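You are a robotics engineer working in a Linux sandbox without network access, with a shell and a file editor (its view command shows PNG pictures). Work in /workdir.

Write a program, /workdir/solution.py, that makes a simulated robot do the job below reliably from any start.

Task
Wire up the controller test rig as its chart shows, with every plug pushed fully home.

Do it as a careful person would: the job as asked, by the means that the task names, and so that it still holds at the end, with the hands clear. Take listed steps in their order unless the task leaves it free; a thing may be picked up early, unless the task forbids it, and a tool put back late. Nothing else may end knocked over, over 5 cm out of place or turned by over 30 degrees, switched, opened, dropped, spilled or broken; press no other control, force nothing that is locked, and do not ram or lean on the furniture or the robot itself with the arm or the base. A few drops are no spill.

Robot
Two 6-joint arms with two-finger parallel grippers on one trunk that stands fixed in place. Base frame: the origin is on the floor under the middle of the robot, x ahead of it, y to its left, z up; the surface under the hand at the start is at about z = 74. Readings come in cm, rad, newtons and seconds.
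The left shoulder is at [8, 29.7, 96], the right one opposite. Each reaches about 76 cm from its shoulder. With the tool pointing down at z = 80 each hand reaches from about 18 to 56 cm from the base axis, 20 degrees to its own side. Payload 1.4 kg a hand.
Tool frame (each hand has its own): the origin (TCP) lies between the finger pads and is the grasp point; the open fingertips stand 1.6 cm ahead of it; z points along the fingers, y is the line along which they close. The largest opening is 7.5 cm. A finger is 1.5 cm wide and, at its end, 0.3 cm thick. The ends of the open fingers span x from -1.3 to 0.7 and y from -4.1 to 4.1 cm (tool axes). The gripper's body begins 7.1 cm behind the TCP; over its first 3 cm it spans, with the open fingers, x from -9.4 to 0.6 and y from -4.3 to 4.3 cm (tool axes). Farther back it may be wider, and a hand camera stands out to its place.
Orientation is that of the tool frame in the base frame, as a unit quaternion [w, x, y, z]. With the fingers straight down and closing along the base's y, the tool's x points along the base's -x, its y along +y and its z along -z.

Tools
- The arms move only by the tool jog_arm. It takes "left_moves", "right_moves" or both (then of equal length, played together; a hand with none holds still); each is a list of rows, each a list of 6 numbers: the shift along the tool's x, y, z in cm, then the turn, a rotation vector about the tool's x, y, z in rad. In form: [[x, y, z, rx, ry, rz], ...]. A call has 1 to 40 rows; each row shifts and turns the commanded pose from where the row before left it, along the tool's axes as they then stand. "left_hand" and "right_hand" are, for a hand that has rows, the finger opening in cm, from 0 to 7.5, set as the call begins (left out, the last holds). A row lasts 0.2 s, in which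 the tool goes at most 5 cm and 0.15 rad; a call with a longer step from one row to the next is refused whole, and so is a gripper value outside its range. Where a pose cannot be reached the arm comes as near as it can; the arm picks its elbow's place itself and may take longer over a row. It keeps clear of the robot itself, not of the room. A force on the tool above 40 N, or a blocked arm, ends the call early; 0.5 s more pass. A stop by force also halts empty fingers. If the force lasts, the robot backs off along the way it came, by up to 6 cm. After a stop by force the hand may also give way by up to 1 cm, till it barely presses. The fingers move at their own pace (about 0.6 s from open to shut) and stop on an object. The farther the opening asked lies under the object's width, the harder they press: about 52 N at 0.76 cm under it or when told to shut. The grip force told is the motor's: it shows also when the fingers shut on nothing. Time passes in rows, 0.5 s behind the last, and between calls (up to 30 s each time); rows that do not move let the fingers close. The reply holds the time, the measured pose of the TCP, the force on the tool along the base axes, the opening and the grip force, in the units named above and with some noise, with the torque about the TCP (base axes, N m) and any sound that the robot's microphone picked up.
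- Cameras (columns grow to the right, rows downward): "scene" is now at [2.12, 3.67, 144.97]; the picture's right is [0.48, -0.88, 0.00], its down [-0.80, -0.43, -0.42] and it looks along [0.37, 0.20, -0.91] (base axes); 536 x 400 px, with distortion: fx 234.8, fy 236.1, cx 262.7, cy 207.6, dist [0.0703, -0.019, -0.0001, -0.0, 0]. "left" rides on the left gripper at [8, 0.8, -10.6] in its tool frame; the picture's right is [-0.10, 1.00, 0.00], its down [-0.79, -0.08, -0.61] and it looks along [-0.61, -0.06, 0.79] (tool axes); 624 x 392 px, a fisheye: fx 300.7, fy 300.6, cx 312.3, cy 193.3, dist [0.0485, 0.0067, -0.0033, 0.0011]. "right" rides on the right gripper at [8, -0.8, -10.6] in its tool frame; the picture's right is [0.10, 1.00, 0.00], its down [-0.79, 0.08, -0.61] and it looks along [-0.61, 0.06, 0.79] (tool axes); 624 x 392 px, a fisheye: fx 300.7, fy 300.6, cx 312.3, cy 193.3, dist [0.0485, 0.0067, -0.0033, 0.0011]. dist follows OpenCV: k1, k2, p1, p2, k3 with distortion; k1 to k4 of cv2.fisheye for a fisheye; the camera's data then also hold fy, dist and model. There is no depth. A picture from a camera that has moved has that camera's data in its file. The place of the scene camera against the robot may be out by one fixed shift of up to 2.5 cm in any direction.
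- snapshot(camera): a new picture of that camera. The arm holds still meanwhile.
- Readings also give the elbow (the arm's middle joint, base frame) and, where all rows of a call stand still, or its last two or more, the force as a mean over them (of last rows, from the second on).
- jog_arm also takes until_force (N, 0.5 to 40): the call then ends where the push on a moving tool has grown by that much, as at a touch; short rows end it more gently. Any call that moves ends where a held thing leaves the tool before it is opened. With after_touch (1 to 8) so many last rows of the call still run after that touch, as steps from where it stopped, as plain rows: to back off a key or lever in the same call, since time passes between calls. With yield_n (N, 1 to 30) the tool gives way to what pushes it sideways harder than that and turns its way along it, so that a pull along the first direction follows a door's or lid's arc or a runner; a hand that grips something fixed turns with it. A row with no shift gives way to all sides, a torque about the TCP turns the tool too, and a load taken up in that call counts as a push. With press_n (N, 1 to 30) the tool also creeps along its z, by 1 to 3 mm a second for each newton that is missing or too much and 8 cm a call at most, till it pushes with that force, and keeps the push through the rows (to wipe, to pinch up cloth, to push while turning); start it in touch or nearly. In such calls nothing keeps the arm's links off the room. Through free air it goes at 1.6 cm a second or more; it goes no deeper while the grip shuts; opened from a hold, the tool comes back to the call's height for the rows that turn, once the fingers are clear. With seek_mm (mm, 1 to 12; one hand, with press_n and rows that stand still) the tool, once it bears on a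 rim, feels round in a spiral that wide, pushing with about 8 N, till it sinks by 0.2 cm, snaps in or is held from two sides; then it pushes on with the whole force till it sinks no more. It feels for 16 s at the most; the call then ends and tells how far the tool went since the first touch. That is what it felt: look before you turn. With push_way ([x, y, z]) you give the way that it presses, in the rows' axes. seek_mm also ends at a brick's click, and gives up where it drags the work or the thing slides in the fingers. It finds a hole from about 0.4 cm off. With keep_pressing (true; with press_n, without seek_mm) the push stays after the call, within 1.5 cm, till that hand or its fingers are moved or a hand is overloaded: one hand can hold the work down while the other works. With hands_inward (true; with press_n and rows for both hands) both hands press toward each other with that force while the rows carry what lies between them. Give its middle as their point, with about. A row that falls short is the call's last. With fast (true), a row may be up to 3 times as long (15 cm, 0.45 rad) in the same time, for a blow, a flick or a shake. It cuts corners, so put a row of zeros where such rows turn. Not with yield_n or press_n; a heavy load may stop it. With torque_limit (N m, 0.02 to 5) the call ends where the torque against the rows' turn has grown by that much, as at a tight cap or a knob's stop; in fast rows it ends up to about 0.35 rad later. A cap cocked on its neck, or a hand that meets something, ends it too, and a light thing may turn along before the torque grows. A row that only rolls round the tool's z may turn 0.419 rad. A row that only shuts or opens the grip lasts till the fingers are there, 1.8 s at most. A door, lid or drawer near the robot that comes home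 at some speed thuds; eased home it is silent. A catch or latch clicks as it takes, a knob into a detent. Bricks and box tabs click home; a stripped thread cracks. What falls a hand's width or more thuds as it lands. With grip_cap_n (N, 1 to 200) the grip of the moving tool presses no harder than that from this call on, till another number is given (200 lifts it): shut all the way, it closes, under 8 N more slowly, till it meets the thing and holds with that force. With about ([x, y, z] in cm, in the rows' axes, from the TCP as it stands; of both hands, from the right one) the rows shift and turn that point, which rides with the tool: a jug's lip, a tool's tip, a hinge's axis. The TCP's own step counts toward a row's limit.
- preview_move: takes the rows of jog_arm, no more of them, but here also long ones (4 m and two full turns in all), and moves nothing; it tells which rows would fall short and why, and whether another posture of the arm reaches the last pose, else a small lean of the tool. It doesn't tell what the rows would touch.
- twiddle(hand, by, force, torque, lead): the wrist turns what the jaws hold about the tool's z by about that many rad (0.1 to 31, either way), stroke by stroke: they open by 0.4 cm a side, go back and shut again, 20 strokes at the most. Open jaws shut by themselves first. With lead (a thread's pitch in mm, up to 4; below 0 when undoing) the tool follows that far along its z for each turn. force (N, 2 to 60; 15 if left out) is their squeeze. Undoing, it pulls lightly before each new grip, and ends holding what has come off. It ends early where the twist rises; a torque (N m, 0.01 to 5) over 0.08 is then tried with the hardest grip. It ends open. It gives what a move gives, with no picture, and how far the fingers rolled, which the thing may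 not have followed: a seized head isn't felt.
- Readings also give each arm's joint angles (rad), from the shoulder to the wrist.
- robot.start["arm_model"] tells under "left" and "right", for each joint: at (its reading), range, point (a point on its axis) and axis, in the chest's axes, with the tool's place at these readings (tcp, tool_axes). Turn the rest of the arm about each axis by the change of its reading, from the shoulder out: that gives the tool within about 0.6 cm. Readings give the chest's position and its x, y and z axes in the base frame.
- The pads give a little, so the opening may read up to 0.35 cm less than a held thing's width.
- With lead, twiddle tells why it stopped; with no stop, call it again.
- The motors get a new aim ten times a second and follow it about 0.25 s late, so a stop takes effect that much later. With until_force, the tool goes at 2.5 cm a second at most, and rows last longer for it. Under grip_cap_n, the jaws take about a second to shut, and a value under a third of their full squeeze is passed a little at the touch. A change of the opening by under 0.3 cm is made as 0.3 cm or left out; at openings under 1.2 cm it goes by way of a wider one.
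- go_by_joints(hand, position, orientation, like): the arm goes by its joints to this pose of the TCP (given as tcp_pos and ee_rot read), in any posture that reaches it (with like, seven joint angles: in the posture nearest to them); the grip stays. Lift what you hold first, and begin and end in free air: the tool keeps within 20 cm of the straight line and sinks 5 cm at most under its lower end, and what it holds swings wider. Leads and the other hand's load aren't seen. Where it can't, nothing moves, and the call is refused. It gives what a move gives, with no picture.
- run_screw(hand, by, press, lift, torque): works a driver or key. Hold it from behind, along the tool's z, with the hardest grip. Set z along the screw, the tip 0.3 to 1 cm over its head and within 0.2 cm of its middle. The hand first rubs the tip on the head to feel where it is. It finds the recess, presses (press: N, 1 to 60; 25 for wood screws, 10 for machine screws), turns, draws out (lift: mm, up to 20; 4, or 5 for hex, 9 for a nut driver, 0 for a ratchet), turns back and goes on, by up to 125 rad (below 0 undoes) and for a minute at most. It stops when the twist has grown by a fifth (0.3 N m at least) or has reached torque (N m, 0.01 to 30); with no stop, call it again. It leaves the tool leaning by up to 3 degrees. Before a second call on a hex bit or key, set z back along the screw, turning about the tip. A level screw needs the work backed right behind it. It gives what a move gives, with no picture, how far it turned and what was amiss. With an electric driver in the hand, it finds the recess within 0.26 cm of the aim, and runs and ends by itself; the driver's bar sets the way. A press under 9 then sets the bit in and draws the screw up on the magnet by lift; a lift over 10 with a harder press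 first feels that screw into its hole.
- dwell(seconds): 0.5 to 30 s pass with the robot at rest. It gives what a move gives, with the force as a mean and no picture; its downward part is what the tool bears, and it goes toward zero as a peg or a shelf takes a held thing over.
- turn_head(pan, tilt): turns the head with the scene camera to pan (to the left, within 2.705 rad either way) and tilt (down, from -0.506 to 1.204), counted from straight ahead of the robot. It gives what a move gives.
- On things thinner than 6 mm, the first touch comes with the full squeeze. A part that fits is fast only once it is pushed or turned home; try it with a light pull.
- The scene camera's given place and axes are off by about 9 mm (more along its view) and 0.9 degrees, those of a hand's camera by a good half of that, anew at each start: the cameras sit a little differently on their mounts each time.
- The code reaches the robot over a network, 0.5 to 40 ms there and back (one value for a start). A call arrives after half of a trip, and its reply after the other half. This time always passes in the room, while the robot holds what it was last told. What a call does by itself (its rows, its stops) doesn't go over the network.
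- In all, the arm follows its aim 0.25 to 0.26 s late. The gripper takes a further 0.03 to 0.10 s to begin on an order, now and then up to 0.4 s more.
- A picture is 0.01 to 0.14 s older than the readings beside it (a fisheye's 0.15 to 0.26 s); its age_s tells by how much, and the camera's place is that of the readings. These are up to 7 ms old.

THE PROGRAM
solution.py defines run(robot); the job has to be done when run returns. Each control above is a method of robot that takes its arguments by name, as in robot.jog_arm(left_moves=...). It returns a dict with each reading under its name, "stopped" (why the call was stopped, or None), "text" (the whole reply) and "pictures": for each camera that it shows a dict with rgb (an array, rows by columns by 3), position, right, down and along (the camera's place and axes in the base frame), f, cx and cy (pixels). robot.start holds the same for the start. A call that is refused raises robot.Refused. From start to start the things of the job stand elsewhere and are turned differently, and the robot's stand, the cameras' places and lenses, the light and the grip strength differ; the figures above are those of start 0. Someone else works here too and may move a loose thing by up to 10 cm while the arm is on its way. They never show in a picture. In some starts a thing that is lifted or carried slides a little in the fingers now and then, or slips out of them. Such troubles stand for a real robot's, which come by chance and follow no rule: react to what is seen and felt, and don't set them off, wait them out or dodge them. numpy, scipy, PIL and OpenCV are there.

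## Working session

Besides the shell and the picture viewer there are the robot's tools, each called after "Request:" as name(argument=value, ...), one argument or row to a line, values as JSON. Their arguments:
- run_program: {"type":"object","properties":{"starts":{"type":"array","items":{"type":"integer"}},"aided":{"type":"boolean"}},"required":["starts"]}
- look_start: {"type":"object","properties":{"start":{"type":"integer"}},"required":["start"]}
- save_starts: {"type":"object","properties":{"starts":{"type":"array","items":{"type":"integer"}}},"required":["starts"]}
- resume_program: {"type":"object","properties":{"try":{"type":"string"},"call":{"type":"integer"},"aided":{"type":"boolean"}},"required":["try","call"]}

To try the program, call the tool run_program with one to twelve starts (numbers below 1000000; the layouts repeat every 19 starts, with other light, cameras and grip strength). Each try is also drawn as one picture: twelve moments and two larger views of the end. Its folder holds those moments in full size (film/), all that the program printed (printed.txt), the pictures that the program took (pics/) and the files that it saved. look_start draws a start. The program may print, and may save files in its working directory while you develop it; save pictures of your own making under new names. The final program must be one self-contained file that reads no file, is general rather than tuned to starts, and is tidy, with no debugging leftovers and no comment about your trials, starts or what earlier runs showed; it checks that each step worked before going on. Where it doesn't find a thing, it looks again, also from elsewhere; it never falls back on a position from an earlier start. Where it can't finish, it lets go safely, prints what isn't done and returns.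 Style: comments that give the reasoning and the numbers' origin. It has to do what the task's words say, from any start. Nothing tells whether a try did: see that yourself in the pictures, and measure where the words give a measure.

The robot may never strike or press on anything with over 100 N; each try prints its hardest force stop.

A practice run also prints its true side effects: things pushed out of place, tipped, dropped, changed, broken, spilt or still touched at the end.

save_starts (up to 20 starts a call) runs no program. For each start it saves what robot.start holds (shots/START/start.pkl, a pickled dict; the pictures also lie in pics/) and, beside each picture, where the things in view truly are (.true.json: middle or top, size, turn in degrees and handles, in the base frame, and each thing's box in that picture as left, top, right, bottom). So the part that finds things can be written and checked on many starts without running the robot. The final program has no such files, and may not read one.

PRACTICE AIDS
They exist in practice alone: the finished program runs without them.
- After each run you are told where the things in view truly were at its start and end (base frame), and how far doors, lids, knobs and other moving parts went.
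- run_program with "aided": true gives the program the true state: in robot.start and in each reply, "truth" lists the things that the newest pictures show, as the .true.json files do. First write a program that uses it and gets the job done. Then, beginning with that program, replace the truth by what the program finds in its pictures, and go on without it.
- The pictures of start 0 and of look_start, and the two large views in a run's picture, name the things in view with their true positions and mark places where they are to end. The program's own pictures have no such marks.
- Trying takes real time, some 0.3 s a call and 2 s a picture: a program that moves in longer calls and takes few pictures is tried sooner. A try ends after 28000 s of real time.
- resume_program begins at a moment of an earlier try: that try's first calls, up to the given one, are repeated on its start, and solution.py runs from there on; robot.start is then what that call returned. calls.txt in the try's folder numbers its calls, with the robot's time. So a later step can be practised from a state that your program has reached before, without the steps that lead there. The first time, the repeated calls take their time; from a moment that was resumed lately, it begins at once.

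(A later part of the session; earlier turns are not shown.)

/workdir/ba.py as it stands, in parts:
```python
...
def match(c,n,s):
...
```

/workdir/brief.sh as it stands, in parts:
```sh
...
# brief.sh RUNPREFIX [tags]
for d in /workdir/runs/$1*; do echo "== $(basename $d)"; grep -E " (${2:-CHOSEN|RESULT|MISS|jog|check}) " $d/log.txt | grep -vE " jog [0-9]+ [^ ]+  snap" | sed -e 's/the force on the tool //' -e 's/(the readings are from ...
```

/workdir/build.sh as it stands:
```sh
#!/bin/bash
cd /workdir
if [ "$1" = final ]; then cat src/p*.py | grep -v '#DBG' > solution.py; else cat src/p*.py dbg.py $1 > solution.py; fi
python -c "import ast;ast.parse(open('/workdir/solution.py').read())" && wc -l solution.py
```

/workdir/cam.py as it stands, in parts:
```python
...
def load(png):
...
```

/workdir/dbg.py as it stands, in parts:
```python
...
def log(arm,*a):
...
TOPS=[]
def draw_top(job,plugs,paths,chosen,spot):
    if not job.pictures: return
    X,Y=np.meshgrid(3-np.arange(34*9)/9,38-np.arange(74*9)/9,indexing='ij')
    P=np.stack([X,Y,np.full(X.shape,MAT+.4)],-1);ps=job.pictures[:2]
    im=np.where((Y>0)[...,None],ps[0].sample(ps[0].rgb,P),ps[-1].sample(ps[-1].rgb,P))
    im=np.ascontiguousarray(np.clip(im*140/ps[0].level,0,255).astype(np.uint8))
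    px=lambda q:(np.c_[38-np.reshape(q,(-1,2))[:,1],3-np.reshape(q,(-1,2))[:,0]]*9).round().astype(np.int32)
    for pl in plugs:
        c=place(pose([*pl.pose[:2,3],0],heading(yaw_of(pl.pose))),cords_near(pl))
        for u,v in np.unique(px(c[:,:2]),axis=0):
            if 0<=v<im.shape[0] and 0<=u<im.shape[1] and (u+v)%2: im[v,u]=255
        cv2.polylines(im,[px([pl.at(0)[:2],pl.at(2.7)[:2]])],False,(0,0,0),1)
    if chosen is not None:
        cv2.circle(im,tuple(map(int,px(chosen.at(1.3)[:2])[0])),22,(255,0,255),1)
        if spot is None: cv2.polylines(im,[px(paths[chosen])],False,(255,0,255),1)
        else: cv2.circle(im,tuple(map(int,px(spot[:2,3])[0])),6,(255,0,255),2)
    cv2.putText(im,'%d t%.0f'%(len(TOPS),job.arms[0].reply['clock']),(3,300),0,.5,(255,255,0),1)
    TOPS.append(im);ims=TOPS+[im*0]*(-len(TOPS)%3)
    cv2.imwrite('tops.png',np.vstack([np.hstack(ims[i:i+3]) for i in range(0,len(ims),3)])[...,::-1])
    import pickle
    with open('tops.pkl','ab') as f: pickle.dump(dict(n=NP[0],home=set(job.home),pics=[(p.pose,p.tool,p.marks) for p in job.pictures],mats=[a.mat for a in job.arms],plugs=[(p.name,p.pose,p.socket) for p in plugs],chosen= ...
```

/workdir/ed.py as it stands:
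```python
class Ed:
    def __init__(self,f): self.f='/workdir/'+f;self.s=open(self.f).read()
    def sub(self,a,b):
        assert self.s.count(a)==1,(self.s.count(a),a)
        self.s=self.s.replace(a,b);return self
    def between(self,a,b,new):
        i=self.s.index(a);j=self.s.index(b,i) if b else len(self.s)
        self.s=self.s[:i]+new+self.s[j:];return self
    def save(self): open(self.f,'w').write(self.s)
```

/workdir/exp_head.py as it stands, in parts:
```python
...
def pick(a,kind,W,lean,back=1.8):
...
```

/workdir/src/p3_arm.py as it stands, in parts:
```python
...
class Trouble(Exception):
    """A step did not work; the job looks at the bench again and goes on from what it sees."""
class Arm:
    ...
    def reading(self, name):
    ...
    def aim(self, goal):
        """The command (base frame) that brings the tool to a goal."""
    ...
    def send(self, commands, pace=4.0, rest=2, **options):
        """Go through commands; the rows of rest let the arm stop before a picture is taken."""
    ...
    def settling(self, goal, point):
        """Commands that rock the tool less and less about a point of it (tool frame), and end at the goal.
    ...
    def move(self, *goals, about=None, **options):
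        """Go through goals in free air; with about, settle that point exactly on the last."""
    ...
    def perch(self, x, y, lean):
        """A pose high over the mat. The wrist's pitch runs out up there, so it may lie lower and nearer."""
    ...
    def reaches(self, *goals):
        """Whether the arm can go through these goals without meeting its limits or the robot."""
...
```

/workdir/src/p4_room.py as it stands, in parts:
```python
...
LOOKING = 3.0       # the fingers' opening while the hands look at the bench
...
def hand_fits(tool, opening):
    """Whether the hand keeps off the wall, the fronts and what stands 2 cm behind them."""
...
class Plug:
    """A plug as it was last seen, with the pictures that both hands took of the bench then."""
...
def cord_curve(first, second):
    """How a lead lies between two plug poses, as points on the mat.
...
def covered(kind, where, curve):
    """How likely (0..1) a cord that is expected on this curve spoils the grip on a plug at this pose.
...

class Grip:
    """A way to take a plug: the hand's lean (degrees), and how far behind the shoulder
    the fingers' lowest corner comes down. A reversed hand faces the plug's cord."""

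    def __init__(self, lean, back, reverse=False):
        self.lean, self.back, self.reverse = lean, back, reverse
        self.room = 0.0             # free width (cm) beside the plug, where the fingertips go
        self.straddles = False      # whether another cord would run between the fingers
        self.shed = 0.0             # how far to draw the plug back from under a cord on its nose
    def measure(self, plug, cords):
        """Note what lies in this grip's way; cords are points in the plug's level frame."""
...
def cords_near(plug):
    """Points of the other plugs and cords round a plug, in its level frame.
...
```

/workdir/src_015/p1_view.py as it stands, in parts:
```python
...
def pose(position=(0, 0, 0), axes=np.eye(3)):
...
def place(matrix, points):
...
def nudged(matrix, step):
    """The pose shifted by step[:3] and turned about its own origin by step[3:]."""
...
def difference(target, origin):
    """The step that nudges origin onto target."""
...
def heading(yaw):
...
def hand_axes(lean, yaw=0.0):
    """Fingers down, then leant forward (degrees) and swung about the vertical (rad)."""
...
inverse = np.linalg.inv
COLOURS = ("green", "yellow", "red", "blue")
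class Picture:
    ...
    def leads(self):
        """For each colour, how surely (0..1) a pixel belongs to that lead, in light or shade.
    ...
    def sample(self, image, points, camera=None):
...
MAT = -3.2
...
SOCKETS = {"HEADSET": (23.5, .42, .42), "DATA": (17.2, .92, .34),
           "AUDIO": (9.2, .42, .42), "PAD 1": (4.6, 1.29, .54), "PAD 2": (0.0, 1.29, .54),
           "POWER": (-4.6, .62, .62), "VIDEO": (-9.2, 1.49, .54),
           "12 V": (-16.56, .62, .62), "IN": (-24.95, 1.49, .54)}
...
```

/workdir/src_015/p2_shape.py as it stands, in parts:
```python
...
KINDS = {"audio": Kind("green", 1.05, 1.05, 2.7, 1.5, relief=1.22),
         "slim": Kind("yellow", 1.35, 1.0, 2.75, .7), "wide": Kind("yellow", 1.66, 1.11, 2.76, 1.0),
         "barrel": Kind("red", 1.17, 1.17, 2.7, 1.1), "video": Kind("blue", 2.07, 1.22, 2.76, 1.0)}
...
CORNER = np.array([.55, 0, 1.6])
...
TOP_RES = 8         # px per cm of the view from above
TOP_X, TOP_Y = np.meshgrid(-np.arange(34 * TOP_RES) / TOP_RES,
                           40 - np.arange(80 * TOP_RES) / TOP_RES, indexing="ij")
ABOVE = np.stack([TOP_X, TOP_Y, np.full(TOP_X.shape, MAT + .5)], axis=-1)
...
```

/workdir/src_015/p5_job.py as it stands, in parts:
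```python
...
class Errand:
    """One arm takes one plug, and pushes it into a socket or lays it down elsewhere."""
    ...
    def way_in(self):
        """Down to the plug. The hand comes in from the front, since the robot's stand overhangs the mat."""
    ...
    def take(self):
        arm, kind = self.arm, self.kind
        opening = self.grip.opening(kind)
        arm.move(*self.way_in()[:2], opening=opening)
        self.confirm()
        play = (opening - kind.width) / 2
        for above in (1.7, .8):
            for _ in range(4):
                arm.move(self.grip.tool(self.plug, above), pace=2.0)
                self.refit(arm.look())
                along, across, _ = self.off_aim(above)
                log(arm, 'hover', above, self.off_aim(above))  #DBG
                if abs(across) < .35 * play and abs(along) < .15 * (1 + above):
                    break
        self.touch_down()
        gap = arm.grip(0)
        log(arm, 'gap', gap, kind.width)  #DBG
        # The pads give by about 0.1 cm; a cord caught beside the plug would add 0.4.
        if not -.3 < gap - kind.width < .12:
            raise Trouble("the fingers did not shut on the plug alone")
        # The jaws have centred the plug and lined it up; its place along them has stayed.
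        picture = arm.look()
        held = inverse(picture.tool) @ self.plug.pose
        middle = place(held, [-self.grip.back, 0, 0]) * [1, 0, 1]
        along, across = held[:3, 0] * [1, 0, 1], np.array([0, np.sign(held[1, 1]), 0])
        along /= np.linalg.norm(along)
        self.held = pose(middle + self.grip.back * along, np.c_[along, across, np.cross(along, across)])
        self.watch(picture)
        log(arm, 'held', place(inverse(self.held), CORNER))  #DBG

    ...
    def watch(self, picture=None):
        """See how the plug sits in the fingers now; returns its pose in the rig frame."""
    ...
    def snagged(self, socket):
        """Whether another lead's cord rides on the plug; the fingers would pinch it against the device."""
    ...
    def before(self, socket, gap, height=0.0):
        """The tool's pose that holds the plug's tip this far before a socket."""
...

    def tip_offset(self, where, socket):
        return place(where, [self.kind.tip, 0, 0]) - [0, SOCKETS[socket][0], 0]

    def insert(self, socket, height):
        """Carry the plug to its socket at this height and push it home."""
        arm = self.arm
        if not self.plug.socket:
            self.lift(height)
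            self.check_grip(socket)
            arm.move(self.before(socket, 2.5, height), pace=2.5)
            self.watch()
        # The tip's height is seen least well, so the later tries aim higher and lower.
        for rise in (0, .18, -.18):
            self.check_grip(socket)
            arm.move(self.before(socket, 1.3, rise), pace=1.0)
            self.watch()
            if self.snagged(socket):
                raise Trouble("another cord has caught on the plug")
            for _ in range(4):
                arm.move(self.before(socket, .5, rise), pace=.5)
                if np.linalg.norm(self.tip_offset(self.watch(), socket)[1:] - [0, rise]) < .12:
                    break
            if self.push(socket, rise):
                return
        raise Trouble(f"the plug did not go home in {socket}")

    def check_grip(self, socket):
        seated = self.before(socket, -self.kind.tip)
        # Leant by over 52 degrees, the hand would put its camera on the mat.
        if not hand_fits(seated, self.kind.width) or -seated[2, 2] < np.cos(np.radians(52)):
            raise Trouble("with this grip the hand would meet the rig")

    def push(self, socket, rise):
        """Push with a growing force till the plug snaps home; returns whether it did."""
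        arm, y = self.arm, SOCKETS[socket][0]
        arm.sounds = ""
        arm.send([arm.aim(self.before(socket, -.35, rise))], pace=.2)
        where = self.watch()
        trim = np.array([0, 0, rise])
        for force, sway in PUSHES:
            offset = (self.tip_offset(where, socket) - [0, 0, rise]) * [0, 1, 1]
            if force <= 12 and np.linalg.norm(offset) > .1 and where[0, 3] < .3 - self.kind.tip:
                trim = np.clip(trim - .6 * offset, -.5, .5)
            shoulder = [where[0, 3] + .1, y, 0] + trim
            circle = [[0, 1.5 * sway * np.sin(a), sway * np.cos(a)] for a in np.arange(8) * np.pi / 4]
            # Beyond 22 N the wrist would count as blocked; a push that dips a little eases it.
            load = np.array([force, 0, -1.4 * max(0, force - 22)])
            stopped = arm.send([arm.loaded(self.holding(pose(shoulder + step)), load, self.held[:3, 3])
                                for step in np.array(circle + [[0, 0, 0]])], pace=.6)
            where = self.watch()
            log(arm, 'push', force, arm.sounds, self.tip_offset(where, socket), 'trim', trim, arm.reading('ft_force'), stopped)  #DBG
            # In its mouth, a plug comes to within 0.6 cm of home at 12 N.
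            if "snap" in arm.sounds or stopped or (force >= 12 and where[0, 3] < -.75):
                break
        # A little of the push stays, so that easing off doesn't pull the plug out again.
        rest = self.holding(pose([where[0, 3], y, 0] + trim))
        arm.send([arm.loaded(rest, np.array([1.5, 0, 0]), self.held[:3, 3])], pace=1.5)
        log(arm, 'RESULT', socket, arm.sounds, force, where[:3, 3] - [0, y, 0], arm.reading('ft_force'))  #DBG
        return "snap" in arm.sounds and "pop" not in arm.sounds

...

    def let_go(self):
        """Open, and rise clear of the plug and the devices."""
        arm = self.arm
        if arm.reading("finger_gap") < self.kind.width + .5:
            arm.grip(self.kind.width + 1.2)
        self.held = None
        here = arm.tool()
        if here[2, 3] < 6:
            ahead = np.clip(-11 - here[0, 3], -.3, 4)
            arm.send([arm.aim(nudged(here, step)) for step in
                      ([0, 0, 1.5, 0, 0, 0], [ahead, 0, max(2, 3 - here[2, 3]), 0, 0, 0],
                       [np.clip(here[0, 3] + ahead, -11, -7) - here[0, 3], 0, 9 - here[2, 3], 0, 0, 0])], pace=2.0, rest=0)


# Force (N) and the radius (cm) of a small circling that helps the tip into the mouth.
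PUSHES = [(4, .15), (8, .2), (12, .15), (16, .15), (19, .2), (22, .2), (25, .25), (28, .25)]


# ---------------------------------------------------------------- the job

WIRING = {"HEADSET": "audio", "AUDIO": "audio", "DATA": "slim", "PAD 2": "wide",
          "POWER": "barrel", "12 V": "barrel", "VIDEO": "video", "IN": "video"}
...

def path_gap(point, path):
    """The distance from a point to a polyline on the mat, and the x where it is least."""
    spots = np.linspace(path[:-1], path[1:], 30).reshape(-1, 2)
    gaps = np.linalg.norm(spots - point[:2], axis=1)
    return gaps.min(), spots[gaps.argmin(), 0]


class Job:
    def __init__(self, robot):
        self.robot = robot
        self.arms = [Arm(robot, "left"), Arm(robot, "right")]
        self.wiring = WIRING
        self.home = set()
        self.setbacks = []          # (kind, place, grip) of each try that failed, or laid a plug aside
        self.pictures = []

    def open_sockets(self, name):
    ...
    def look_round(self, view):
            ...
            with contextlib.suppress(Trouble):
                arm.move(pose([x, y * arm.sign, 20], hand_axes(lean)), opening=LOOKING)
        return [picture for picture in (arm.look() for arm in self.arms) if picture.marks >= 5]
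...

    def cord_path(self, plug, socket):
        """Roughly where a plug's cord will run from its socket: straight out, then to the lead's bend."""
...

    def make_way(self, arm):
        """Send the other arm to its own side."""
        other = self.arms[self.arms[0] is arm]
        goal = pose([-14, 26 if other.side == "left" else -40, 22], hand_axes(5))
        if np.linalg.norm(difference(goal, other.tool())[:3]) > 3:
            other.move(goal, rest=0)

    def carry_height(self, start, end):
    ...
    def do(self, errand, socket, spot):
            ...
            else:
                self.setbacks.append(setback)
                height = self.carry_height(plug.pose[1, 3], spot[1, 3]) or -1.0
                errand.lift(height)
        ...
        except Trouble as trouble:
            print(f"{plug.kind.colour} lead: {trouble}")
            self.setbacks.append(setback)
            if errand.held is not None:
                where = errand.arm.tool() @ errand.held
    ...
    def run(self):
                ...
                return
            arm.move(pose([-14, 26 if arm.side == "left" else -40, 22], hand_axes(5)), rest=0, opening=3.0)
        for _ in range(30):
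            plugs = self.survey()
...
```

View /workdir/v/a.png

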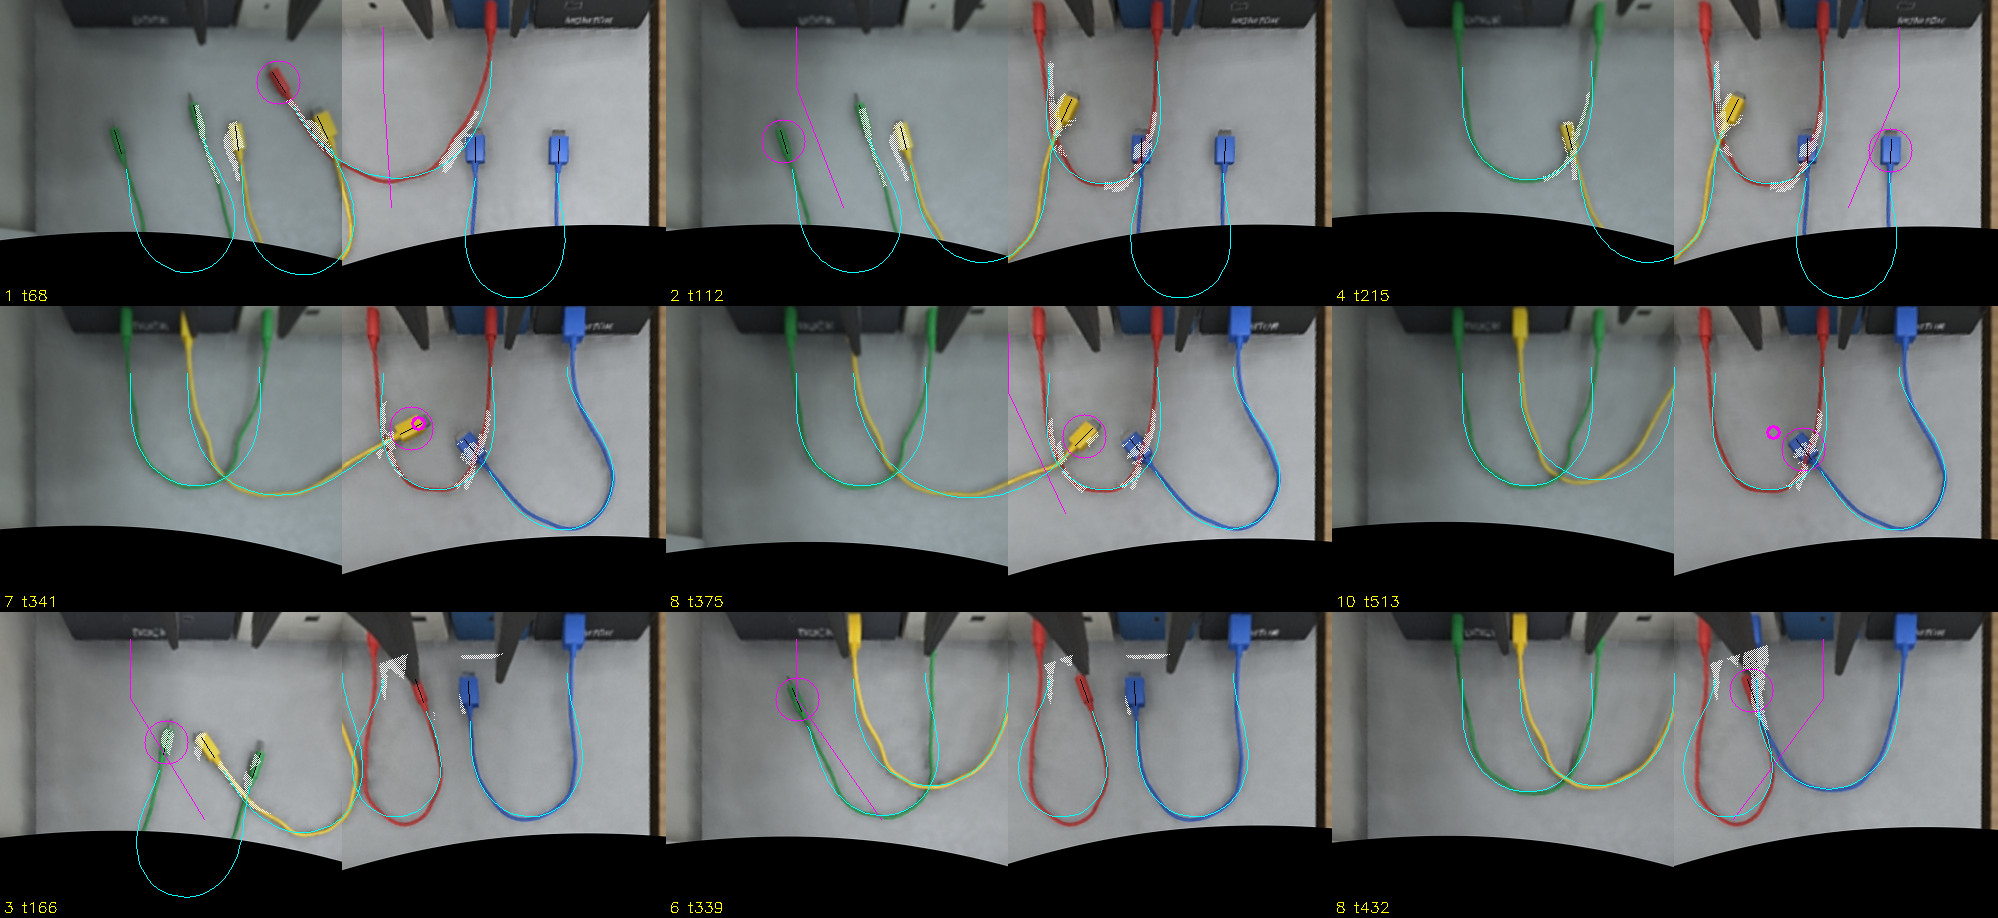

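```bash
cd /workdir && python - <<'EOF'
from ed import Ed
e=Ed('src/p4_room.py')
e.sub('''class Grip:''','''def seat(socket):
    return pose([0, SOCKETS[socket][0], 0])


class Order:
    """How much the cords get in the way of the plugs that still wait, whichever goes in first.

    places holds where each waiting plug lies, sockets where it is to go, and
    wiring which kind of plug belongs in each socket of the chart.
    """

    def __init__(self, places, sockets, wiring):
        self.places, self.sockets = places, sockets
        self.mates, self.far_seats = {}, {}
        for plug in places:
            colour = plug.kind.colour
            self.mates[plug] = next((p for p in places if p is not plug and p.kind.colour == colour), None)
            self.far_seats[plug] = next(seat(socket) for socket, name in wiring.items()
                                        if KINDS[name].colour == colour and socket != sockets[plug])
        self.harms = {(plug, second): self.harm(plug, seat(sockets[plug]), second)
                      for plug in places for second in (False, True)}
        self.least = functools.cache(self.least)

    def curve(self, plug, where, second):
        """The plug's lead with it at this pose; second says that its other end is in by then."""
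        mate = self.mates[plug]
        return cord_curve(where, self.far_seats[plug] if second or not mate else self.places[mate])

    def harm(self, plug, goal, second):
        """What moving a plug does to each other one: its cord covers it, or at least sweeps it along."""
        start = self.places[plug]
        curves = [self.curve(plug, nudged(start, share * difference(goal, start)), second) for share in (.4, .7, 1)]
        return {other: max(weight * covered(other.kind, where, curve) for weight, curve in zip((.15, .25, 1), curves))
                for other, where in self.places.items() if other.kind.colour != plug.kind.colour}

    def starting_with(self, plug, waiting):
        """The least harm in all, if this one of the waiting plugs goes in first."""
        rest = waiting - {plug}
        harm = self.harms[plug, self.mates[plug] not in waiting]
        return sum(harm.get(other, 0) for other in rest) + self.least(rest)

    def least(self, waiting):
        return min((self.starting_with(plug, waiting) for plug in waiting), default=0.0)


class Grip:''')
e.save()

e=Ed('src/p5_job.py')
e.between('''    def cord_path(self''','''    def make_way''','''    def match(self, plugs):
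        """Each plug's socket. A lead's two like ends are not crossed."""
        sockets = {plug: plug.socket for plug in plugs if plug.socket}
        for name in KINDS:
            alike = sorted((p for p in plugs if p.name == name and not p.socket), key=lambda p: p.pose[1, 3])
            free = [socket for socket in self.open_sockets(name) if socket not in sockets.values()]
            if len(alike) < len(free):
                free.sort(key=lambda s: min([abs(SOCKETS[s][0] - p.pose[1, 3]) for p in alike], default=0))
            sockets.update(zip(alike, free))
        return sockets

    def grips(self, plug, socket):
        """The ways to take a plug, as (cost, grip, whether it can go into its socket so).

        A cost of 1 is about the risk of one more careful pick.
        """
        cords = cords_near(plug)
        grips = [Grip(lean, back) for lean in (40, 36, 32) for back in (1.9, 2.2, 1.6)]
        if not plug.socket:
            grips += [Grip(lean, back, reverse) for lean in (22, 8, -15) for back, reverse in
                      ((1.9, False), (1.3, False), (2.6, False), (.9, True))]
        for grip in grips:
            grip.measure(plug, cords)
            tool = grip.tool(plug)
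            turned = abs(np.arctan2(-tool[0, 1], tool[1, 1]))
            if not hand_fits(tool, grip.opening(plug.kind)) or turned > (1.1 if grip.lean > 30 else 1.9):
                continue
            cost = min(15, 12 * np.exp(.8 - 4 * grip.room)) + .5 * abs(grip.back - 1.9) + 4 * grip.straddles
            cost += sum(1 + 4 * (abs(grip.back - other.back) < .4 and abs(grip.lean - other.lean) < 10)
                        for name, spot, other in self.setbacks
                        if name == plug.name and np.linalg.norm(spot - plug.pose[:3, 3]) < 2)
            if not plug.socket:
                yield cost + abs(grip.lean - 22) / 25 + grip.reverse, grip, False
            # 0.25 cm of margin for the grip landing nearer to the shoulder than planned.
            seated = nudged(seat(socket) @ inverse(plug.pose) @ tool, [.25, 0, 0, 0, 0, 0])
            if grip.lean > 30 and hand_fits(seated, plug.kind.width + 1.2):
                yield cost + (40 - grip.lean) / 10 + 10 * grip.straddles + 2 * (grip.shed > 0), grip, True

    def choose(self, plugs):
        """The best next errand with its socket, and the spot if the plug is to be laid elsewhere first."""
        sockets = self.match(plugs)
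        places = {plug: plug.pose for plug in sockets}
        order, waiting = Order(places, sockets, self.wiring), frozenset(places)
        grips = {plug: list(self.grips(plug, sockets[plug])) for plug in places}
        direct = [(cost + 10 * order.starting_with(plug, waiting), plug, grip, None)
                  for plug in places for cost, grip, fits in grips[plug] if fits]
        log(self.arms[0], 'order', ' '.join('%s:%.2f' % (sockets[p], order.starting_with(p, waiting)) for p in places))  #DBG
        choice = self.first_in_reach([option for option in direct if option[0] < 4], sockets)
        if choice is None:
            aside = []
            for plug in (plug for plug in places if not plug.socket):
                risk, spot = self.free_spot(plug, order)
                risk += 4 + 3 * self.laid_aside.count(sockets[plug])
                risk += 10 * Order({**places, plug: spot}, sockets, self.wiring).least(waiting)
                aside += [(cost + risk, plug, grip, spot) for cost, grip, fits in grips[plug] if not fits]
            choice = self.first_in_reach(direct + aside, sockets)
        draw_top(self, plugs, order, choice)  #DBG
        return choice

    def first_in_reach(self, options, sockets):
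        """The cheapest of these (cost, plug, grip, spot) that an arm can do."""
        trials = []
        for cost, plug, grip, spot in options:
            goal = seat(sockets[plug]) if spot is None else spot
            for arm in self.arms:
                # Across the robot's middle an arm stretches, and its wrist runs out of travel.
                across = arm.sign * (arm.frame[1, 3] - (plug.pose[1, 3] + goal[1, 3]) / 2)
                trials.append((cost + .3 * max(0, across), Errand(arm, plug, grip), goal, spot))
        for cost, errand, goal, spot in sorted(trials, key=lambda trial: trial[0]):
            arm, way = errand.arm, errand.way_in()
            if all(map(arm.allows, way + (goal @ inverse(errand.plug.pose) @ way[-1],))) or errand.grip.reverse:
                self.make_way(arm)
                if arm.reaches(*way):
                    log(arm, 'CHOSEN', errand.plug.name, sockets[errand.plug], 'cost %.1f room %.2f %s shed %.1f' % (cost, errand.grip.room, errand.grip.straddles, errand.grip.shed), errand.grip.lean, errand.grip.back, errand.grip.reverse, '' if spot is None else spot[:2, 3])  #DBG
                    return errand, sockets[errand.plug], spot
        return None

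    def free_spot(self, plug, order):
        """Where to lay a plug, facing the rig and clear of all cords now and later: (cost, pose)."""
        taken = np.zeros(TOP_X.shape, bool)
        for picture in self.pictures[:2]:
            near = abs(TOP_Y - picture.pose[1, 3]) < 20
            for colour in set(COLOURS) - {plug.kind.colour}:
                taken |= near & (picture.sample(picture.leads[colour], ABOVE) > .5)
        free = cv2.distanceTransform((~taken).astype(np.uint8), cv2.DIST_L2, 3) / TOP_RES
        curves = [cord_curve(*(seat(socket) for socket, name in self.wiring.items() if KINDS[name].colour == colour))
                  for colour in COLOURS if colour != plug.kind.colour]
        lane, here = SOCKETS[order.sockets[plug]][0], plug.pose[:3, 3]

        def cost(spot):
            x, y = spot[:2, 3]
            clear = free[round(-x * TOP_RES):round((3.5 - x) * TOP_RES), round((40 - y) * TOP_RES)].min()
            return (4 * max(0, plug.kind.width / 2 + 1.6 - clear) + .05 * abs(y - lane)
                    + .05 * np.linalg.norm(spot[:3, 3] - here) + 10 * sum(order.harm(plug, spot, False).values()))

        spots = [pose([x, y, MAT + plug.kind.height / 2]) for x in (-4.5, -6.5, -8.5, -11)
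                 for y in np.arange(max(-30, min(lane, here[1]) - 6), min(27, max(lane, here[1]) + 6), .7)]
        spot = min(spots, key=lambda spot: cost(spot) + 6 * sum(covered(plug.kind, spot, curve) for curve in curves))
        return cost(spot), spot

''')
e.sub('''        goal = pose([-14, 26 if other.side == "left" else -40, 22], hand_axes(5))
        if np.linalg.norm(difference(goal, other.tool())[:3]) > 3:
            other.move(goal, rest=0)
''','''        goal = other.perch(-14, 26 if other.side == "left" else -40, 8)
        if np.linalg.norm(difference(goal, other.tool())[:3]) > 3:
            other.send([other.aim(goal)], rest=0)
''')
e.sub('''            arm.move(pose([-14, 26 if arm.side == "left" else -40, 22], hand_axes(5)), rest=0, opening=3.0)
''','''            self.make_way(self.arms[self.arms[0] is arm])
''')
e.sub('''                arm.move(pose([x, y * arm.sign, 20], hand_axes(lean)), opening=LOOKING)''','''                arm.move(arm.perch(x, y * arm.sign, lean), opening=LOOKING)''')
e.between('def path_gap','class Job','')
e.sub('''        self.setbacks = []          # (kind, place, grip) of each try that failed, or laid a plug aside
''','''        self.setbacks = []          # (kind, place, grip) of each try that failed
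        self.laid_aside = []        # the socket of each plug that was laid elsewhere
''')
e.sub('''                self.setbacks.append(setback)
                height =''','''                self.laid_aside.append(socket)
                height =''')
e.sub('''            print(f"{plug.kind.colour} lead: {trouble}")
''','''            print(f"{plug.kind.colour} lead: {trouble}")
            log(errand.arm, 'TROUBLE', trouble)  #DBG
''')
# alignment and push
e.between('''        # The tip's height is seen least well''','''    def check_grip''','''        # The tip's height is seen least well, so the later tries aim higher and lower.
        for rise in (0, 0, .12, -.12):
            self.check_grip(socket)
            arm.move(self.before(socket, 1.3, rise), pace=1.0, about=self.tip())
            self.watch()
            if self.snagged(socket):
                raise Trouble("another cord has caught on the plug")
            for _ in range(3):
                arm.move(self.before(socket, .5, rise), pace=1.0, about=self.tip())
                if np.linalg.norm(self.tip_offset(self.watch(), socket)[1:] - [0, rise]) < .12:
                    break
            if self.push(socket, rise):
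                return
        raise Trouble(f"the plug did not go home in {socket}")

''')
e.sub('''    def tip_offset(self''','''    def tip(self):
        return place(self.held, [self.kind.tip, 0, 0])

    def tip_offset(self''')
e.sub('''        arm.send([arm.aim(self.before(socket, -.35, rise))], pace=.2)
        where = self.watch()
        trim = np.array([0, 0, rise])
        for force, sway in PUSHES:
            offset = (self.tip_offset(where, socket) - [0, 0, rise]) * [0, 1, 1]
            if force <= 12 and np.linalg.norm(offset) > .1 and where[0, 3] < .3 - self.kind.tip:
                trim = np.clip(trim - .6 * offset, -.5, .5)
''','''        arm.send(arm.settling(self.before(socket, .2, rise), self.tip()) + [arm.aim(self.before(socket, -.2, rise))])
        where = self.watch()
        trim = np.array([0, 0, rise])
        for force, sway in PUSHES:
            offset = self.tip_offset(where, socket) - [0, 0, rise]
            if force < 4 and offset[0] > .35:
                continue
            # On the device's face the tip sticks till the soft wrist is bent well toward the mouth.
            trim = np.array([0, 0, rise]) - (offset[0] < .3) * np.clip(1.5 * offset * [0, 1, 1], -.4, .4)
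''')
e.sub('''            # In its mouth, a plug comes to within 0.6 cm of home at 12 N.
            if "snap" in arm.sounds or stopped or (force >= 12 and where[0, 3] < -.75):
''','''            # On the face, a tip seems up to 0.2 cm deep; in the mouth it is deeper by 12 N.
            if "snap" in arm.sounds or stopped or (force >= 12 and where[0, 3] + self.kind.tip < .2 + (force > 12) / 10):
''')
e.sub('PUSHES = [(4, .15), (8, .2),','PUSHES = [(2.5, .25), (3, .4), (7, .2),')
e.sub('''                arm.move(self.grip.tool(self.plug, above), pace=2.0)
''','''                arm.move(self.grip.tool(self.plug, above), pace=2.0, about=CORNER)
''')
e.between('''    def let_go(self''','''

# Force (N)''','''    def let_go(self):
        """Open, and rise clear of the plug and the devices."""
        arm = self.arm
        opening = max(arm.reading("finger_gap"), self.kind.width)
        if arm.reading("grip_force") > 5:
            opening = arm.grip(min(7.5, opening + 1.2))
        self.held = None
        here = arm.tool()
        if here[2, 3] < 6:
            raised = nudged(here, [-.2, 0, 1.6, 0, 0, 0])
            arm.send([arm.aim(raised)], pace=.8, rest=0)
            # A stiff cord can turn a plug that is let go, and wedge it between the fingers.
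            arm.grip(max([opening] + [wide for wide in (4, 5) if hand_fits(raised, wide)]))
            x, z = here[[0, 2], 3]
            ahead = np.clip(-11 - x, -.3, 4)
            arm.send([arm.aim(nudged(here, step)) for step in
                      ([ahead, 0, max(2, 3 - z), 0, 0, 0], [np.clip(x + ahead, -11, -7) - x, 0, 9 - z, 0, 0, 0])],
                     pace=2.0, rest=0)
''')
e.save()

e=Ed('dbg.py')
e.sub('def draw_top(job,plugs,paths,chosen,spot):\n','def draw_top(job,plugs,order,choice):\n    chosen,spot=(choice[0].plug,choice[2]) if choice else (None,None)\n')
e.sub("        if spot is None: cv2.polylines(im,[px(paths[chosen])],False,(255,0,255),1)\n        else: cv2.circle","        cv2.polylines(im,[px(order.curve(chosen,seat(choice[1]) if spot is None else spot,False)[8:])],False,(255,0,255),1)\n        if spot is not None: cv2.circle")
e.save()
EOF
sed -i 's/CHOSEN|RESULT|MISS|jog|check/CHOSEN|RESULT|MISS|jog|TROUBLE/' brief.sh
cat > t7.py <<'EOF'
from lib import *
WIRING_=WIRING
for n in range(19):
    f=glob.glob('shots/%d/pics/*scene.true.json'%n)[0]
    T=json.load(open(f));T=T if isinstance(T,list) else T.get('things',T)
    off={1:(0,5),6:(0,5),12:(0,10),4:(5,10),7:(0,-10)}.get(n,(0,0))
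    plugs=[]
    for t in T:
        if t['name'].endswith('plug'):
            name=[k for k in KINDS if k in t['name']][0]
            yaw=np.radians(t.get('turn',t.get('turned',0))+90);m=np.array(t['middle'])-[47.6+off[0],14.5+off[1],77.2]
            plugs.append(Plug(name,pose(m,heading(yaw))@pose([.8,0,0]),[]))
    j=Job.__new__(Job);j.wiring=WIRING;j.home=set();S=j.match(plugs)
    t0=time.time();o=Order({p:p.pose for p in S},S,WIRING);w=frozenset(S);seq=[]
    tot=o.least(w)
    while w:
        p=min(w,key=lambda p:o.starting_with(p,w));h=o.starting_with(p,w)-o.least(w-{p});w=w-{p};seq.append('%s%s'%(S[p],':%.2f'%h if h>.03 else ''))
    print(n,len(plugs),'%.2f'%tot,'t%.2f'%(time.time()-t0),', '.join(seq))
EOF
head -c 400 shots/0/pics/*scene.true.json; echo; python t7.py
```

```text
{"time_s": 0.0, "things": [{"name": "green lead", "centre": [26.4, 31.9, 74.2], "corners": [[22.3, 27.3, 74.2], [35.6, 30.0, 74.5], [32.9, 38.8, 74.5], [21.4, 34.4, 74.2]], "top_z": 74.5, "box": [200, 176, 236, 219]}, {"name": "green audio plug", "centre": [35.7, 39.6, 74.5], "size": [1.1, 1.1, 4.2], "yaw": -73.0, "tilt": 90, "foot_top_z": [74.0, 75.1], "box": [210, 165, 215, 177]}, {"name": "greeTraceback (most recent call last):
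  File "/workdir/t7.py", line 11, in <module>
    yaw=np.radians(t.get('turn',t.get('turned',0))+90);m=np.array(t['middle'])-[47.6+off[0],14.5+off[1],77.2]
                                                                  ~^^^^^^^^^^
KeyError: 'middle'
```

```bash
cd /workdir && sed -i "s/t.get('turn',t.get('turned',0))/t['yaw']/; s/t\['middle'\]/t['centre']/" t7.py && python t7.py
```

```text
0 8 0.52 t0.03 IN, VIDEO, POWER:0.25, 12 V:0.12, PAD 2, AUDIO:0.16, DATA, HEADSET
1 8 1.00 t0.03 VIDEO:1.00, 12 V, POWER, IN, PAD 2, HEADSET, DATA, AUDIO
2 8 1.46 t0.03 IN, VIDEO:0.46, DATA:1.00, HEADSET, 12 V, POWER, AUDIO, PAD 2
3 8 0.12 t0.03 VIDEO:0.12, PAD 2, 12 V, HEADSET, POWER, DATA, AUDIO, IN
4 8 0.38 t0.03 IN, PAD 2, POWER, AUDIO, VIDEO:0.35, HEADSET, DATA, 12 V
5 8 0.57 t0.03 IN, POWER, HEADSET, 12 V:0.57, VIDEO, DATA, AUDIO, PAD 2
6 8 0.92 t0.03 POWER, HEADSET, VIDEO:0.25, 12 V, DATA:0.67, AUDIO, PAD 2, IN
7 8 0.82 t0.03 PAD 2, POWER, HEADSET, IN, DATA:0.73, VIDEO:0.10, AUDIO, 12 V
8 8 0.46 t0.03 POWER, HEADSET, VIDEO:0.46, 12 V, IN, PAD 2, DATA, AUDIO
9 8 0.57 t0.03 AUDIO:0.32, DATA, HEADSET, VIDEO:0.25, 12 V, IN, POWER, PAD 2
10 8 0.57 t0.03 HEADSET, IN, VIDEO:0.18, DATA:0.15, AUDIO, PAD 2:0.24, 12 V, POWER
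11 8 0.15 t0.03 HEADSET, IN, POWER, 12 V, VIDEO, DATA:0.15, AUDIO, PAD 2
12 8 0.77 t0.03 PAD 2, POWER, VIDEO:0.15, 12 V, AUDIO:0.61, DATA, HEADSET, IN
13 8 1.15 t0.03 HEADSET, AUDIO:0.25, IN, VIDEO:0.90, 12 V, POWER, PAD 2, DATA
14 8 0.71 t0.03 HEADSET, VIDEO, IN, PAD 2, DATA:0.71, AUDIO, 12 V, POWER
15 8 1.00 t0.03 VIDEO:1.00, 12 V, POWER, HEADSET, PAD 2, AUDIO, DATA, IN
16 8 1.01 t0.03 12 V, AUDIO:1.00, IN, VIDEO, POWER, PAD 2, DATA, HEADSET
17 8 0.72 t0.03 DATA:0.71, AUDIO, PAD 2, POWER, IN, HEADSET, 12 V, VIDEO
18 8 0.15 t0.03 DATA, AUDIO, PAD 2, HEADSET, VIDEO:0.15, IN, POWER, 12 V
```

```bash
cd /workdir && ./build.sh
```

```text
1455 solution.py
```

Request:
run_program(
  starts=[0,1,2,3],
)

```text
start 0: the program ran to its end; ended at 1592 s after 1102 calls; force stops 1, the hardest at 40 N; side effects: none; picture: runs/017_start0/film.png
truly, at the start (base frame, cm): green lead middle [26.4, 31.9, 74.2]; green audio plug middle [35.7, 39.6, 74.5], turned -73.0 degrees; green audio plug middle [38.4, 30.9, 74.5], turned -73.0 degrees; yellow lead middle [25.4, 20.8, 74.3]; yellow slim data plug middle [35.7, 26.3, 74.5], turned -83.0 degrees; yellow wide data plug middle [36.6, 17.3, 74.5], turned -87.0 degrees; red lead middle [30.4, 18.5, 74.2]; red barrel plug middle [41.8, 21.7, 74.6], turned -97.0 degrees; red barrel plug middle [40.6, 12.6, 74.6], turned -96.0 degrees; blue lead middle [23.6, -4.8, 74.2]; blue video plug middle [34.5, -0.3, 74.6], turned -91.0 degrees; blue video plug middle [34.4, -9.5, 74.6], turned -91.0 degrees; door lever middle [8.9, 52.2, 102.1], turned to -0.0 degrees (shut 0.0, open 40.0); stick module carton middle [37.0, -28.6, 75.0], turned -90.0 degrees; battery carton middle [46.0, -28.6, 74.9],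 turned -90.0 degrees; spares box left side middle [29.0, -37.2, 74.1], turned to 0.0 degrees (shut 90.0, open 0.0)
truly, at the end (base frame, cm): green lead middle [34.8, 24.7, 75.2]; green audio plug middle [36.6, 39.0, 74.5], turned -45.0 degrees; green audio plug middle [47.1, 23.7, 77.2], turned -90.0 degrees; yellow lead middle [36.5, 22.8, 75.6]; yellow slim data plug middle [46.6, 31.5, 77.1], turned -84.0 degrees; yellow wide data plug middle [46.8, 14.5, 77.2], turned -90.0 degrees; red lead middle [37.0, 6.7, 76.0]; red barrel plug middle [46.7, 9.9, 77.2], turned -92.0 degrees; red barrel plug middle [46.9, -2.1, 77.2], turned -91.0 degrees; blue lead middle [36.4, -2.4, 75.5]; blue video plug middle [46.8, 5.3, 77.2], turned -90.0 degrees; blue video plug middle [46.7, -10.4, 77.2], turned -94.0 degrees; stick module carton middle [37.0, -28.6, 75.0], turned -90.0 degrees; battery carton middle [46.0, -28.6, 74.9], turned -90.0 degrees; spares box left back ear middle [37.3, -37.2, 74.1], turned to 0.0 degrees (shut 90.0, open 0.0); spares box left side middle [29.0, -37.2, 74.1], turned to 0.0 degrees (shut 90.0, open 0.0)
truly, parts that move: door lever turns from 0 (shut) to 40 (open) degrees: -0 at the start, -0 to -0 on the way, -0 at the end; spares box left side turns from 90 (shut) to 0 (open) degrees: 0 at the start, 0 to 0 on the way, 0 at the end; spares box left back ear turns from 90 (shut) to 0 (open) degrees: 0 at the start, 0 to 0 on the way, 0 at the end; spares box left lid wing turns from 90 (shut) to 0 (open) degrees: 0 at the start, 0 to 0 on the way, 0 at the end
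green lead: the plug did not go home in HEADSET
green lead: the plug can't be made out in the fingers
green lead: with this grip the hand would meet the rig
green lead: with this grip the hand would meet the rig
green lead: with this grip the hand would meet the rig
green lead: with this grip the hand would meet the rig
green lead: the plug can't be made out in the fingers
green lead: with this grip the hand would meet the rig
yellow lead: the plug is no longer where it was seen
yellow lead: the plug is no longer where it was seen
yellow lead: the plug is no longer where it was seen
Not done: no plug is home in HEADSET

start 1: the program ran to its end; ended at 755 s after 512 calls; force stops 0; side effects: none; picture: runs/017_start1/film.png
truly, at the start (base frame, cm): green lead middle [25.5, 30.7, 74.2]; green audio plug middle [35.4, 37.0, 74.5], turned -79.0 degrees; green audio plug middle [37.5, 28.1, 74.5], turned -83.0 degrees; yellow lead middle [26.3, 27.6, 74.3]; yellow slim data plug middle [36.4, 32.9, 74.5], turned -85.0 degrees; yellow wide data plug middle [37.7, 23.8, 74.5], turned -87.0 degrees; red lead middle [26.4, 10.6, 74.2]; red barrel plug middle [34.0, 19.6, 74.6], turned -64.0 degrees; red barrel plug middle [38.1, 11.4, 74.6], turned -64.0 degrees; blue lead middle [24.4, -4.3, 74.2]; blue video plug middle [34.1, 2.4, 74.6], turned -79.0 degrees; blue video plug middle [35.9, -6.7, 74.6], turned -79.0 degrees; door lever middle [8.9, 57.2, 102.1], turned to -0.0 degrees (shut 0.0, open 40.0); stick module carton middle [37.0, -23.6, 75.0], turned -90.0 degrees; battery carton middle [46.0, -23.6, 74.9], turned -90.0 degrees; spares box left side middle [29.0, -32.2, 74.1], turned to 0.0 degrees (shut 90.0, open 0.0)
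truly, at the end (base frame, cm): green lead middle [36.4, 35.9, 75.6]; green audio plug middle [47.1, 43.0, 77.2], turned -90.0 degrees; green audio plug middle [47.1, 28.7, 77.2], turned -90.0 degrees; yellow lead middle [36.6, 28.1, 75.7]; yellow slim data plug middle [46.7, 36.7, 77.2], turned -90.0 degrees; yellow wide data plug middle [46.8, 19.5, 77.2], turned -89.0 degrees; red lead middle [36.2, 8.9, 75.6]; red barrel plug middle [46.9, 14.9, 77.2], turned -90.0 degrees; red barrel plug middle [46.9, 2.9, 77.2], turned -90.0 degrees; blue lead middle [36.5, 2.4, 75.4]; blue video plug middle [46.8, 10.3, 77.2], turned -89.0 degrees; blue video plug middle [46.8, -5.5, 77.2], turned -91.0 degrees; stick module carton middle [37.0, -23.6, 75.0], turned -90.0 degrees; battery carton middle [46.0, -23.6, 74.9], turned -90.0 degrees; spares box left back ear middle [37.3, -32.2, 74.1], turned to 0.0 degrees (shut 90.0, open 0.0); spares box left side middle [29.0, -32.2, 74.1], turned to 0.0 degrees (shut 90.0, open 0.0)
truly, parts that move: door lever turns from 0 (shut) to 40 (open) degrees: -0 at the start, -0 to -0 on the way, -0 at the end; spares box left side turns from 90 (shut) to 0 (open) degrees: 0 at the start, 0 to 0 on the way, 0 at the end; spares box left back ear turns from 90 (shut) to 0 (open) degrees: 0 at the start, 0 to 0 on the way, 0 at the end; spares box left front ear turns from 90 (shut) to 0 (open) degrees: -0 at the start, -0 to -0 on the way, -0 at the end; spares box left lid wing turns from 90 (shut) to 0 (open) degrees: 0 at the start, 0 to 0 on the way, 0 at the end
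All plugs are home.

start 2: the program ran to its end; ended at 716 s after 484 calls; force stops 0; side effects: none; picture: runs/017_start2/film.png
truly, at the start (base frame, cm): green lead middle [28.4, 28.5, 74.4]; green audio plug middle [34.9, 39.0, 74.5], turned -52.0 degrees; green audio plug middle [40.0, 31.1, 74.6], turned -55.0 degrees; yellow lead middle [30.7, 27.3, 74.2]; yellow slim data plug middle [42.3, 25.2, 74.5], turned -125.0 degrees; yellow wide data plug middle [37.1, 17.5, 74.5], turned -119.0 degrees; red lead middle [31.5, 10.3, 74.2]; red barrel plug middle [43.3, 11.1, 74.6], turned -109.0 degrees; red barrel plug middle [40.2, 2.4, 74.6], turned -109.0 degrees; blue lead middle [29.2, -9.2, 74.2]; blue video plug middle [39.6, -3.6, 74.6], turned -85.0 degrees; blue video plug middle [40.4, -12.8, 74.6], turned -85.0 degrees; door lever middle [8.9, 52.2, 102.1], turned to -0.0 degrees (shut 0.0, open 40.0); stick module carton middle [37.0, -28.6, 75.0], turned -90.0 degrees; battery carton middle [46.0, -28.6, 74.9], turned -90.0 degrees; spares box left side middle [29.0, -37.2, 74.1], turned to 0.0 degrees (shut 90.0, open 0.0)
truly, at the end (base frame, cm): green lead middle [36.3, 30.8, 75.6]; green audio plug middle [47.1, 38.0, 77.2], turned -90.0 degrees; green audio plug middle [47.0, 23.7, 77.2], turned -90.0 degrees; yellow lead middle [36.7, 23.1, 75.5]; yellow slim data plug middle [46.7, 31.7, 77.2], turned -90.0 degrees; yellow wide data plug middle [46.8, 14.5, 77.2], turned -89.0 degrees; red lead middle [36.2, 4.1, 75.6]; red barrel plug middle [46.9, 9.9, 77.2], turned -90.0 degrees; red barrel plug middle [46.9, -2.1, 77.2], turned -90.0 degrees; blue lead middle [36.5, -2.7, 75.6]; blue video plug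 middle [46.8, 5.3, 77.1], turned -90.0 degrees; blue video plug middle [46.8, -10.5, 77.2], turned -90.0 degrees; stick module carton middle [37.0, -28.6, 75.0], turned -90.0 degrees; battery carton middle [46.0, -28.6, 74.9], turned -90.0 degrees; door lever middle [8.9, 52.2, 102.1], turned to -0.0 degrees (shut 0.0, open 40.0); spares box left back ear middle [37.3, -37.2, 74.1], turned to 0.0 degrees (shut 90.0, open 0.0)
truly, parts that move: door lever turns from 0 (shut) to 40 (open) degrees: -0 at the start, -0 to -0 on the way, -0 at the end; spares box left side turns from 90 (shut) to 0 (open) degrees: 0 at the start, 0 to 0 on the way, 0 at the end; spares box left back ear turns from 90 (shut) to 0 (open) degrees: 0 at the start, 0 to 0 on the way, 0 at the end; spares box left lid wing turns from 90 (shut) to 0 (open) degrees: 0 at the start, 0 to 0 on the way, 0 at the end
All plugs are home.

start 3: the program ran to its end; ended at 729 s after 486 calls; force stops 0; side effects: none; picture: runs/017_start3/film.png
truly, at the start (base frame, cm): green lead middle [30.4, 39.5, 74.2]; green audio plug middle [41.0, 45.1, 74.5], turned -85.0 degrees; green audio plug middle [41.9, 36.0, 74.5], turned -85.0 degrees; yellow lead middle [26.2, 18.5, 74.2]; yellow slim data plug middle [35.3, 25.8, 74.5], turned -75.0 degrees; yellow wide data plug middle [37.9, 17.0, 74.5], turned -75.0 degrees; red lead middle [31.0, 4.9, 74.2]; red barrel plug middle [41.7, 9.2, 74.6], turned -88.0 degrees; red barrel plug middle [42.0, 0.0, 74.6], turned -88.0 degrees; blue lead middle [28.3, -11.1, 74.2]; blue video plug middle [35.0, -1.4, 74.6], turned -58.0 degrees; blue video plug middle [39.9, -9.2, 74.6], turned -58.0 degrees; door lever middle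 [8.9, 52.2, 102.1], turned to -0.0 degrees (shut 0.0, open 40.0); stick module carton middle [37.0, -28.6, 75.0], turned -90.0 degrees; battery carton middle [46.0, -28.6, 74.9], turned -90.0 degrees; spares box left side middle [29.0, -37.2, 74.1], turned to 0.0 degrees (shut 90.0, open 0.0)
truly, at the end (base frame, cm): green lead middle [36.4, 30.8, 75.6]; green audio plug middle [47.1, 38.0, 77.2], turned -90.0 degrees; green audio plug middle [47.1, 23.7, 77.2], turned -90.0 degrees; yellow lead middle [36.6, 23.0, 75.5]; yellow slim data plug middle [46.7, 31.7, 77.2], turned -88.0 degrees; yellow wide data plug middle [46.8, 14.5, 77.2], turned -90.0 degrees; red lead middle [36.2, 4.4, 75.5]; red barrel plug middle [46.9, 9.9, 77.2], turned -90.0 degrees; red barrel plug middle [46.9, -2.1, 77.2], turned -90.0 degrees; blue lead middle [36.5, -2.5, 75.6]; blue video plug middle [46.8, 5.3, 77.2], turned -90.0 degrees; blue video plug middle [46.8, -10.5, 77.2], turned -90.0 degrees; stick module carton middle [37.0, -28.6, 75.0], turned -90.0 degrees; battery carton middle [46.0, -28.6, 74.9], turned -90.0 degrees; door lever middle [8.9, 52.2, 102.1], turned to -0.0 degrees (shut 0.0, open 40.0); spares box left back ear middle [37.3, -37.2, 74.1], turned to 0.0 degrees (shut 90.0, open 0.0)
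truly, parts that move: door lever turns from 0 (shut) to 40 (open) degrees: -0 at the start, -0 to -0 on the way, -0 at the end; spares box left side turns from 90 (shut) to 0 (open) degrees: 0 at the start, 0 to 0 on the way, 0 at the end; spares box left back ear turns from 90 (shut) to 0 (open) degrees: 0 at the start, 0 to 0 on the way, 0 at the end; spares box left lid wing turns from 90 (shut) to 0 (open) degrees: 0 at the start, 0 to 0 on the way, 0 at the end
green lead: the left arm did not get where it was sent
blue lead: with this grip the hand would meet the rig
All plugs are home.
```

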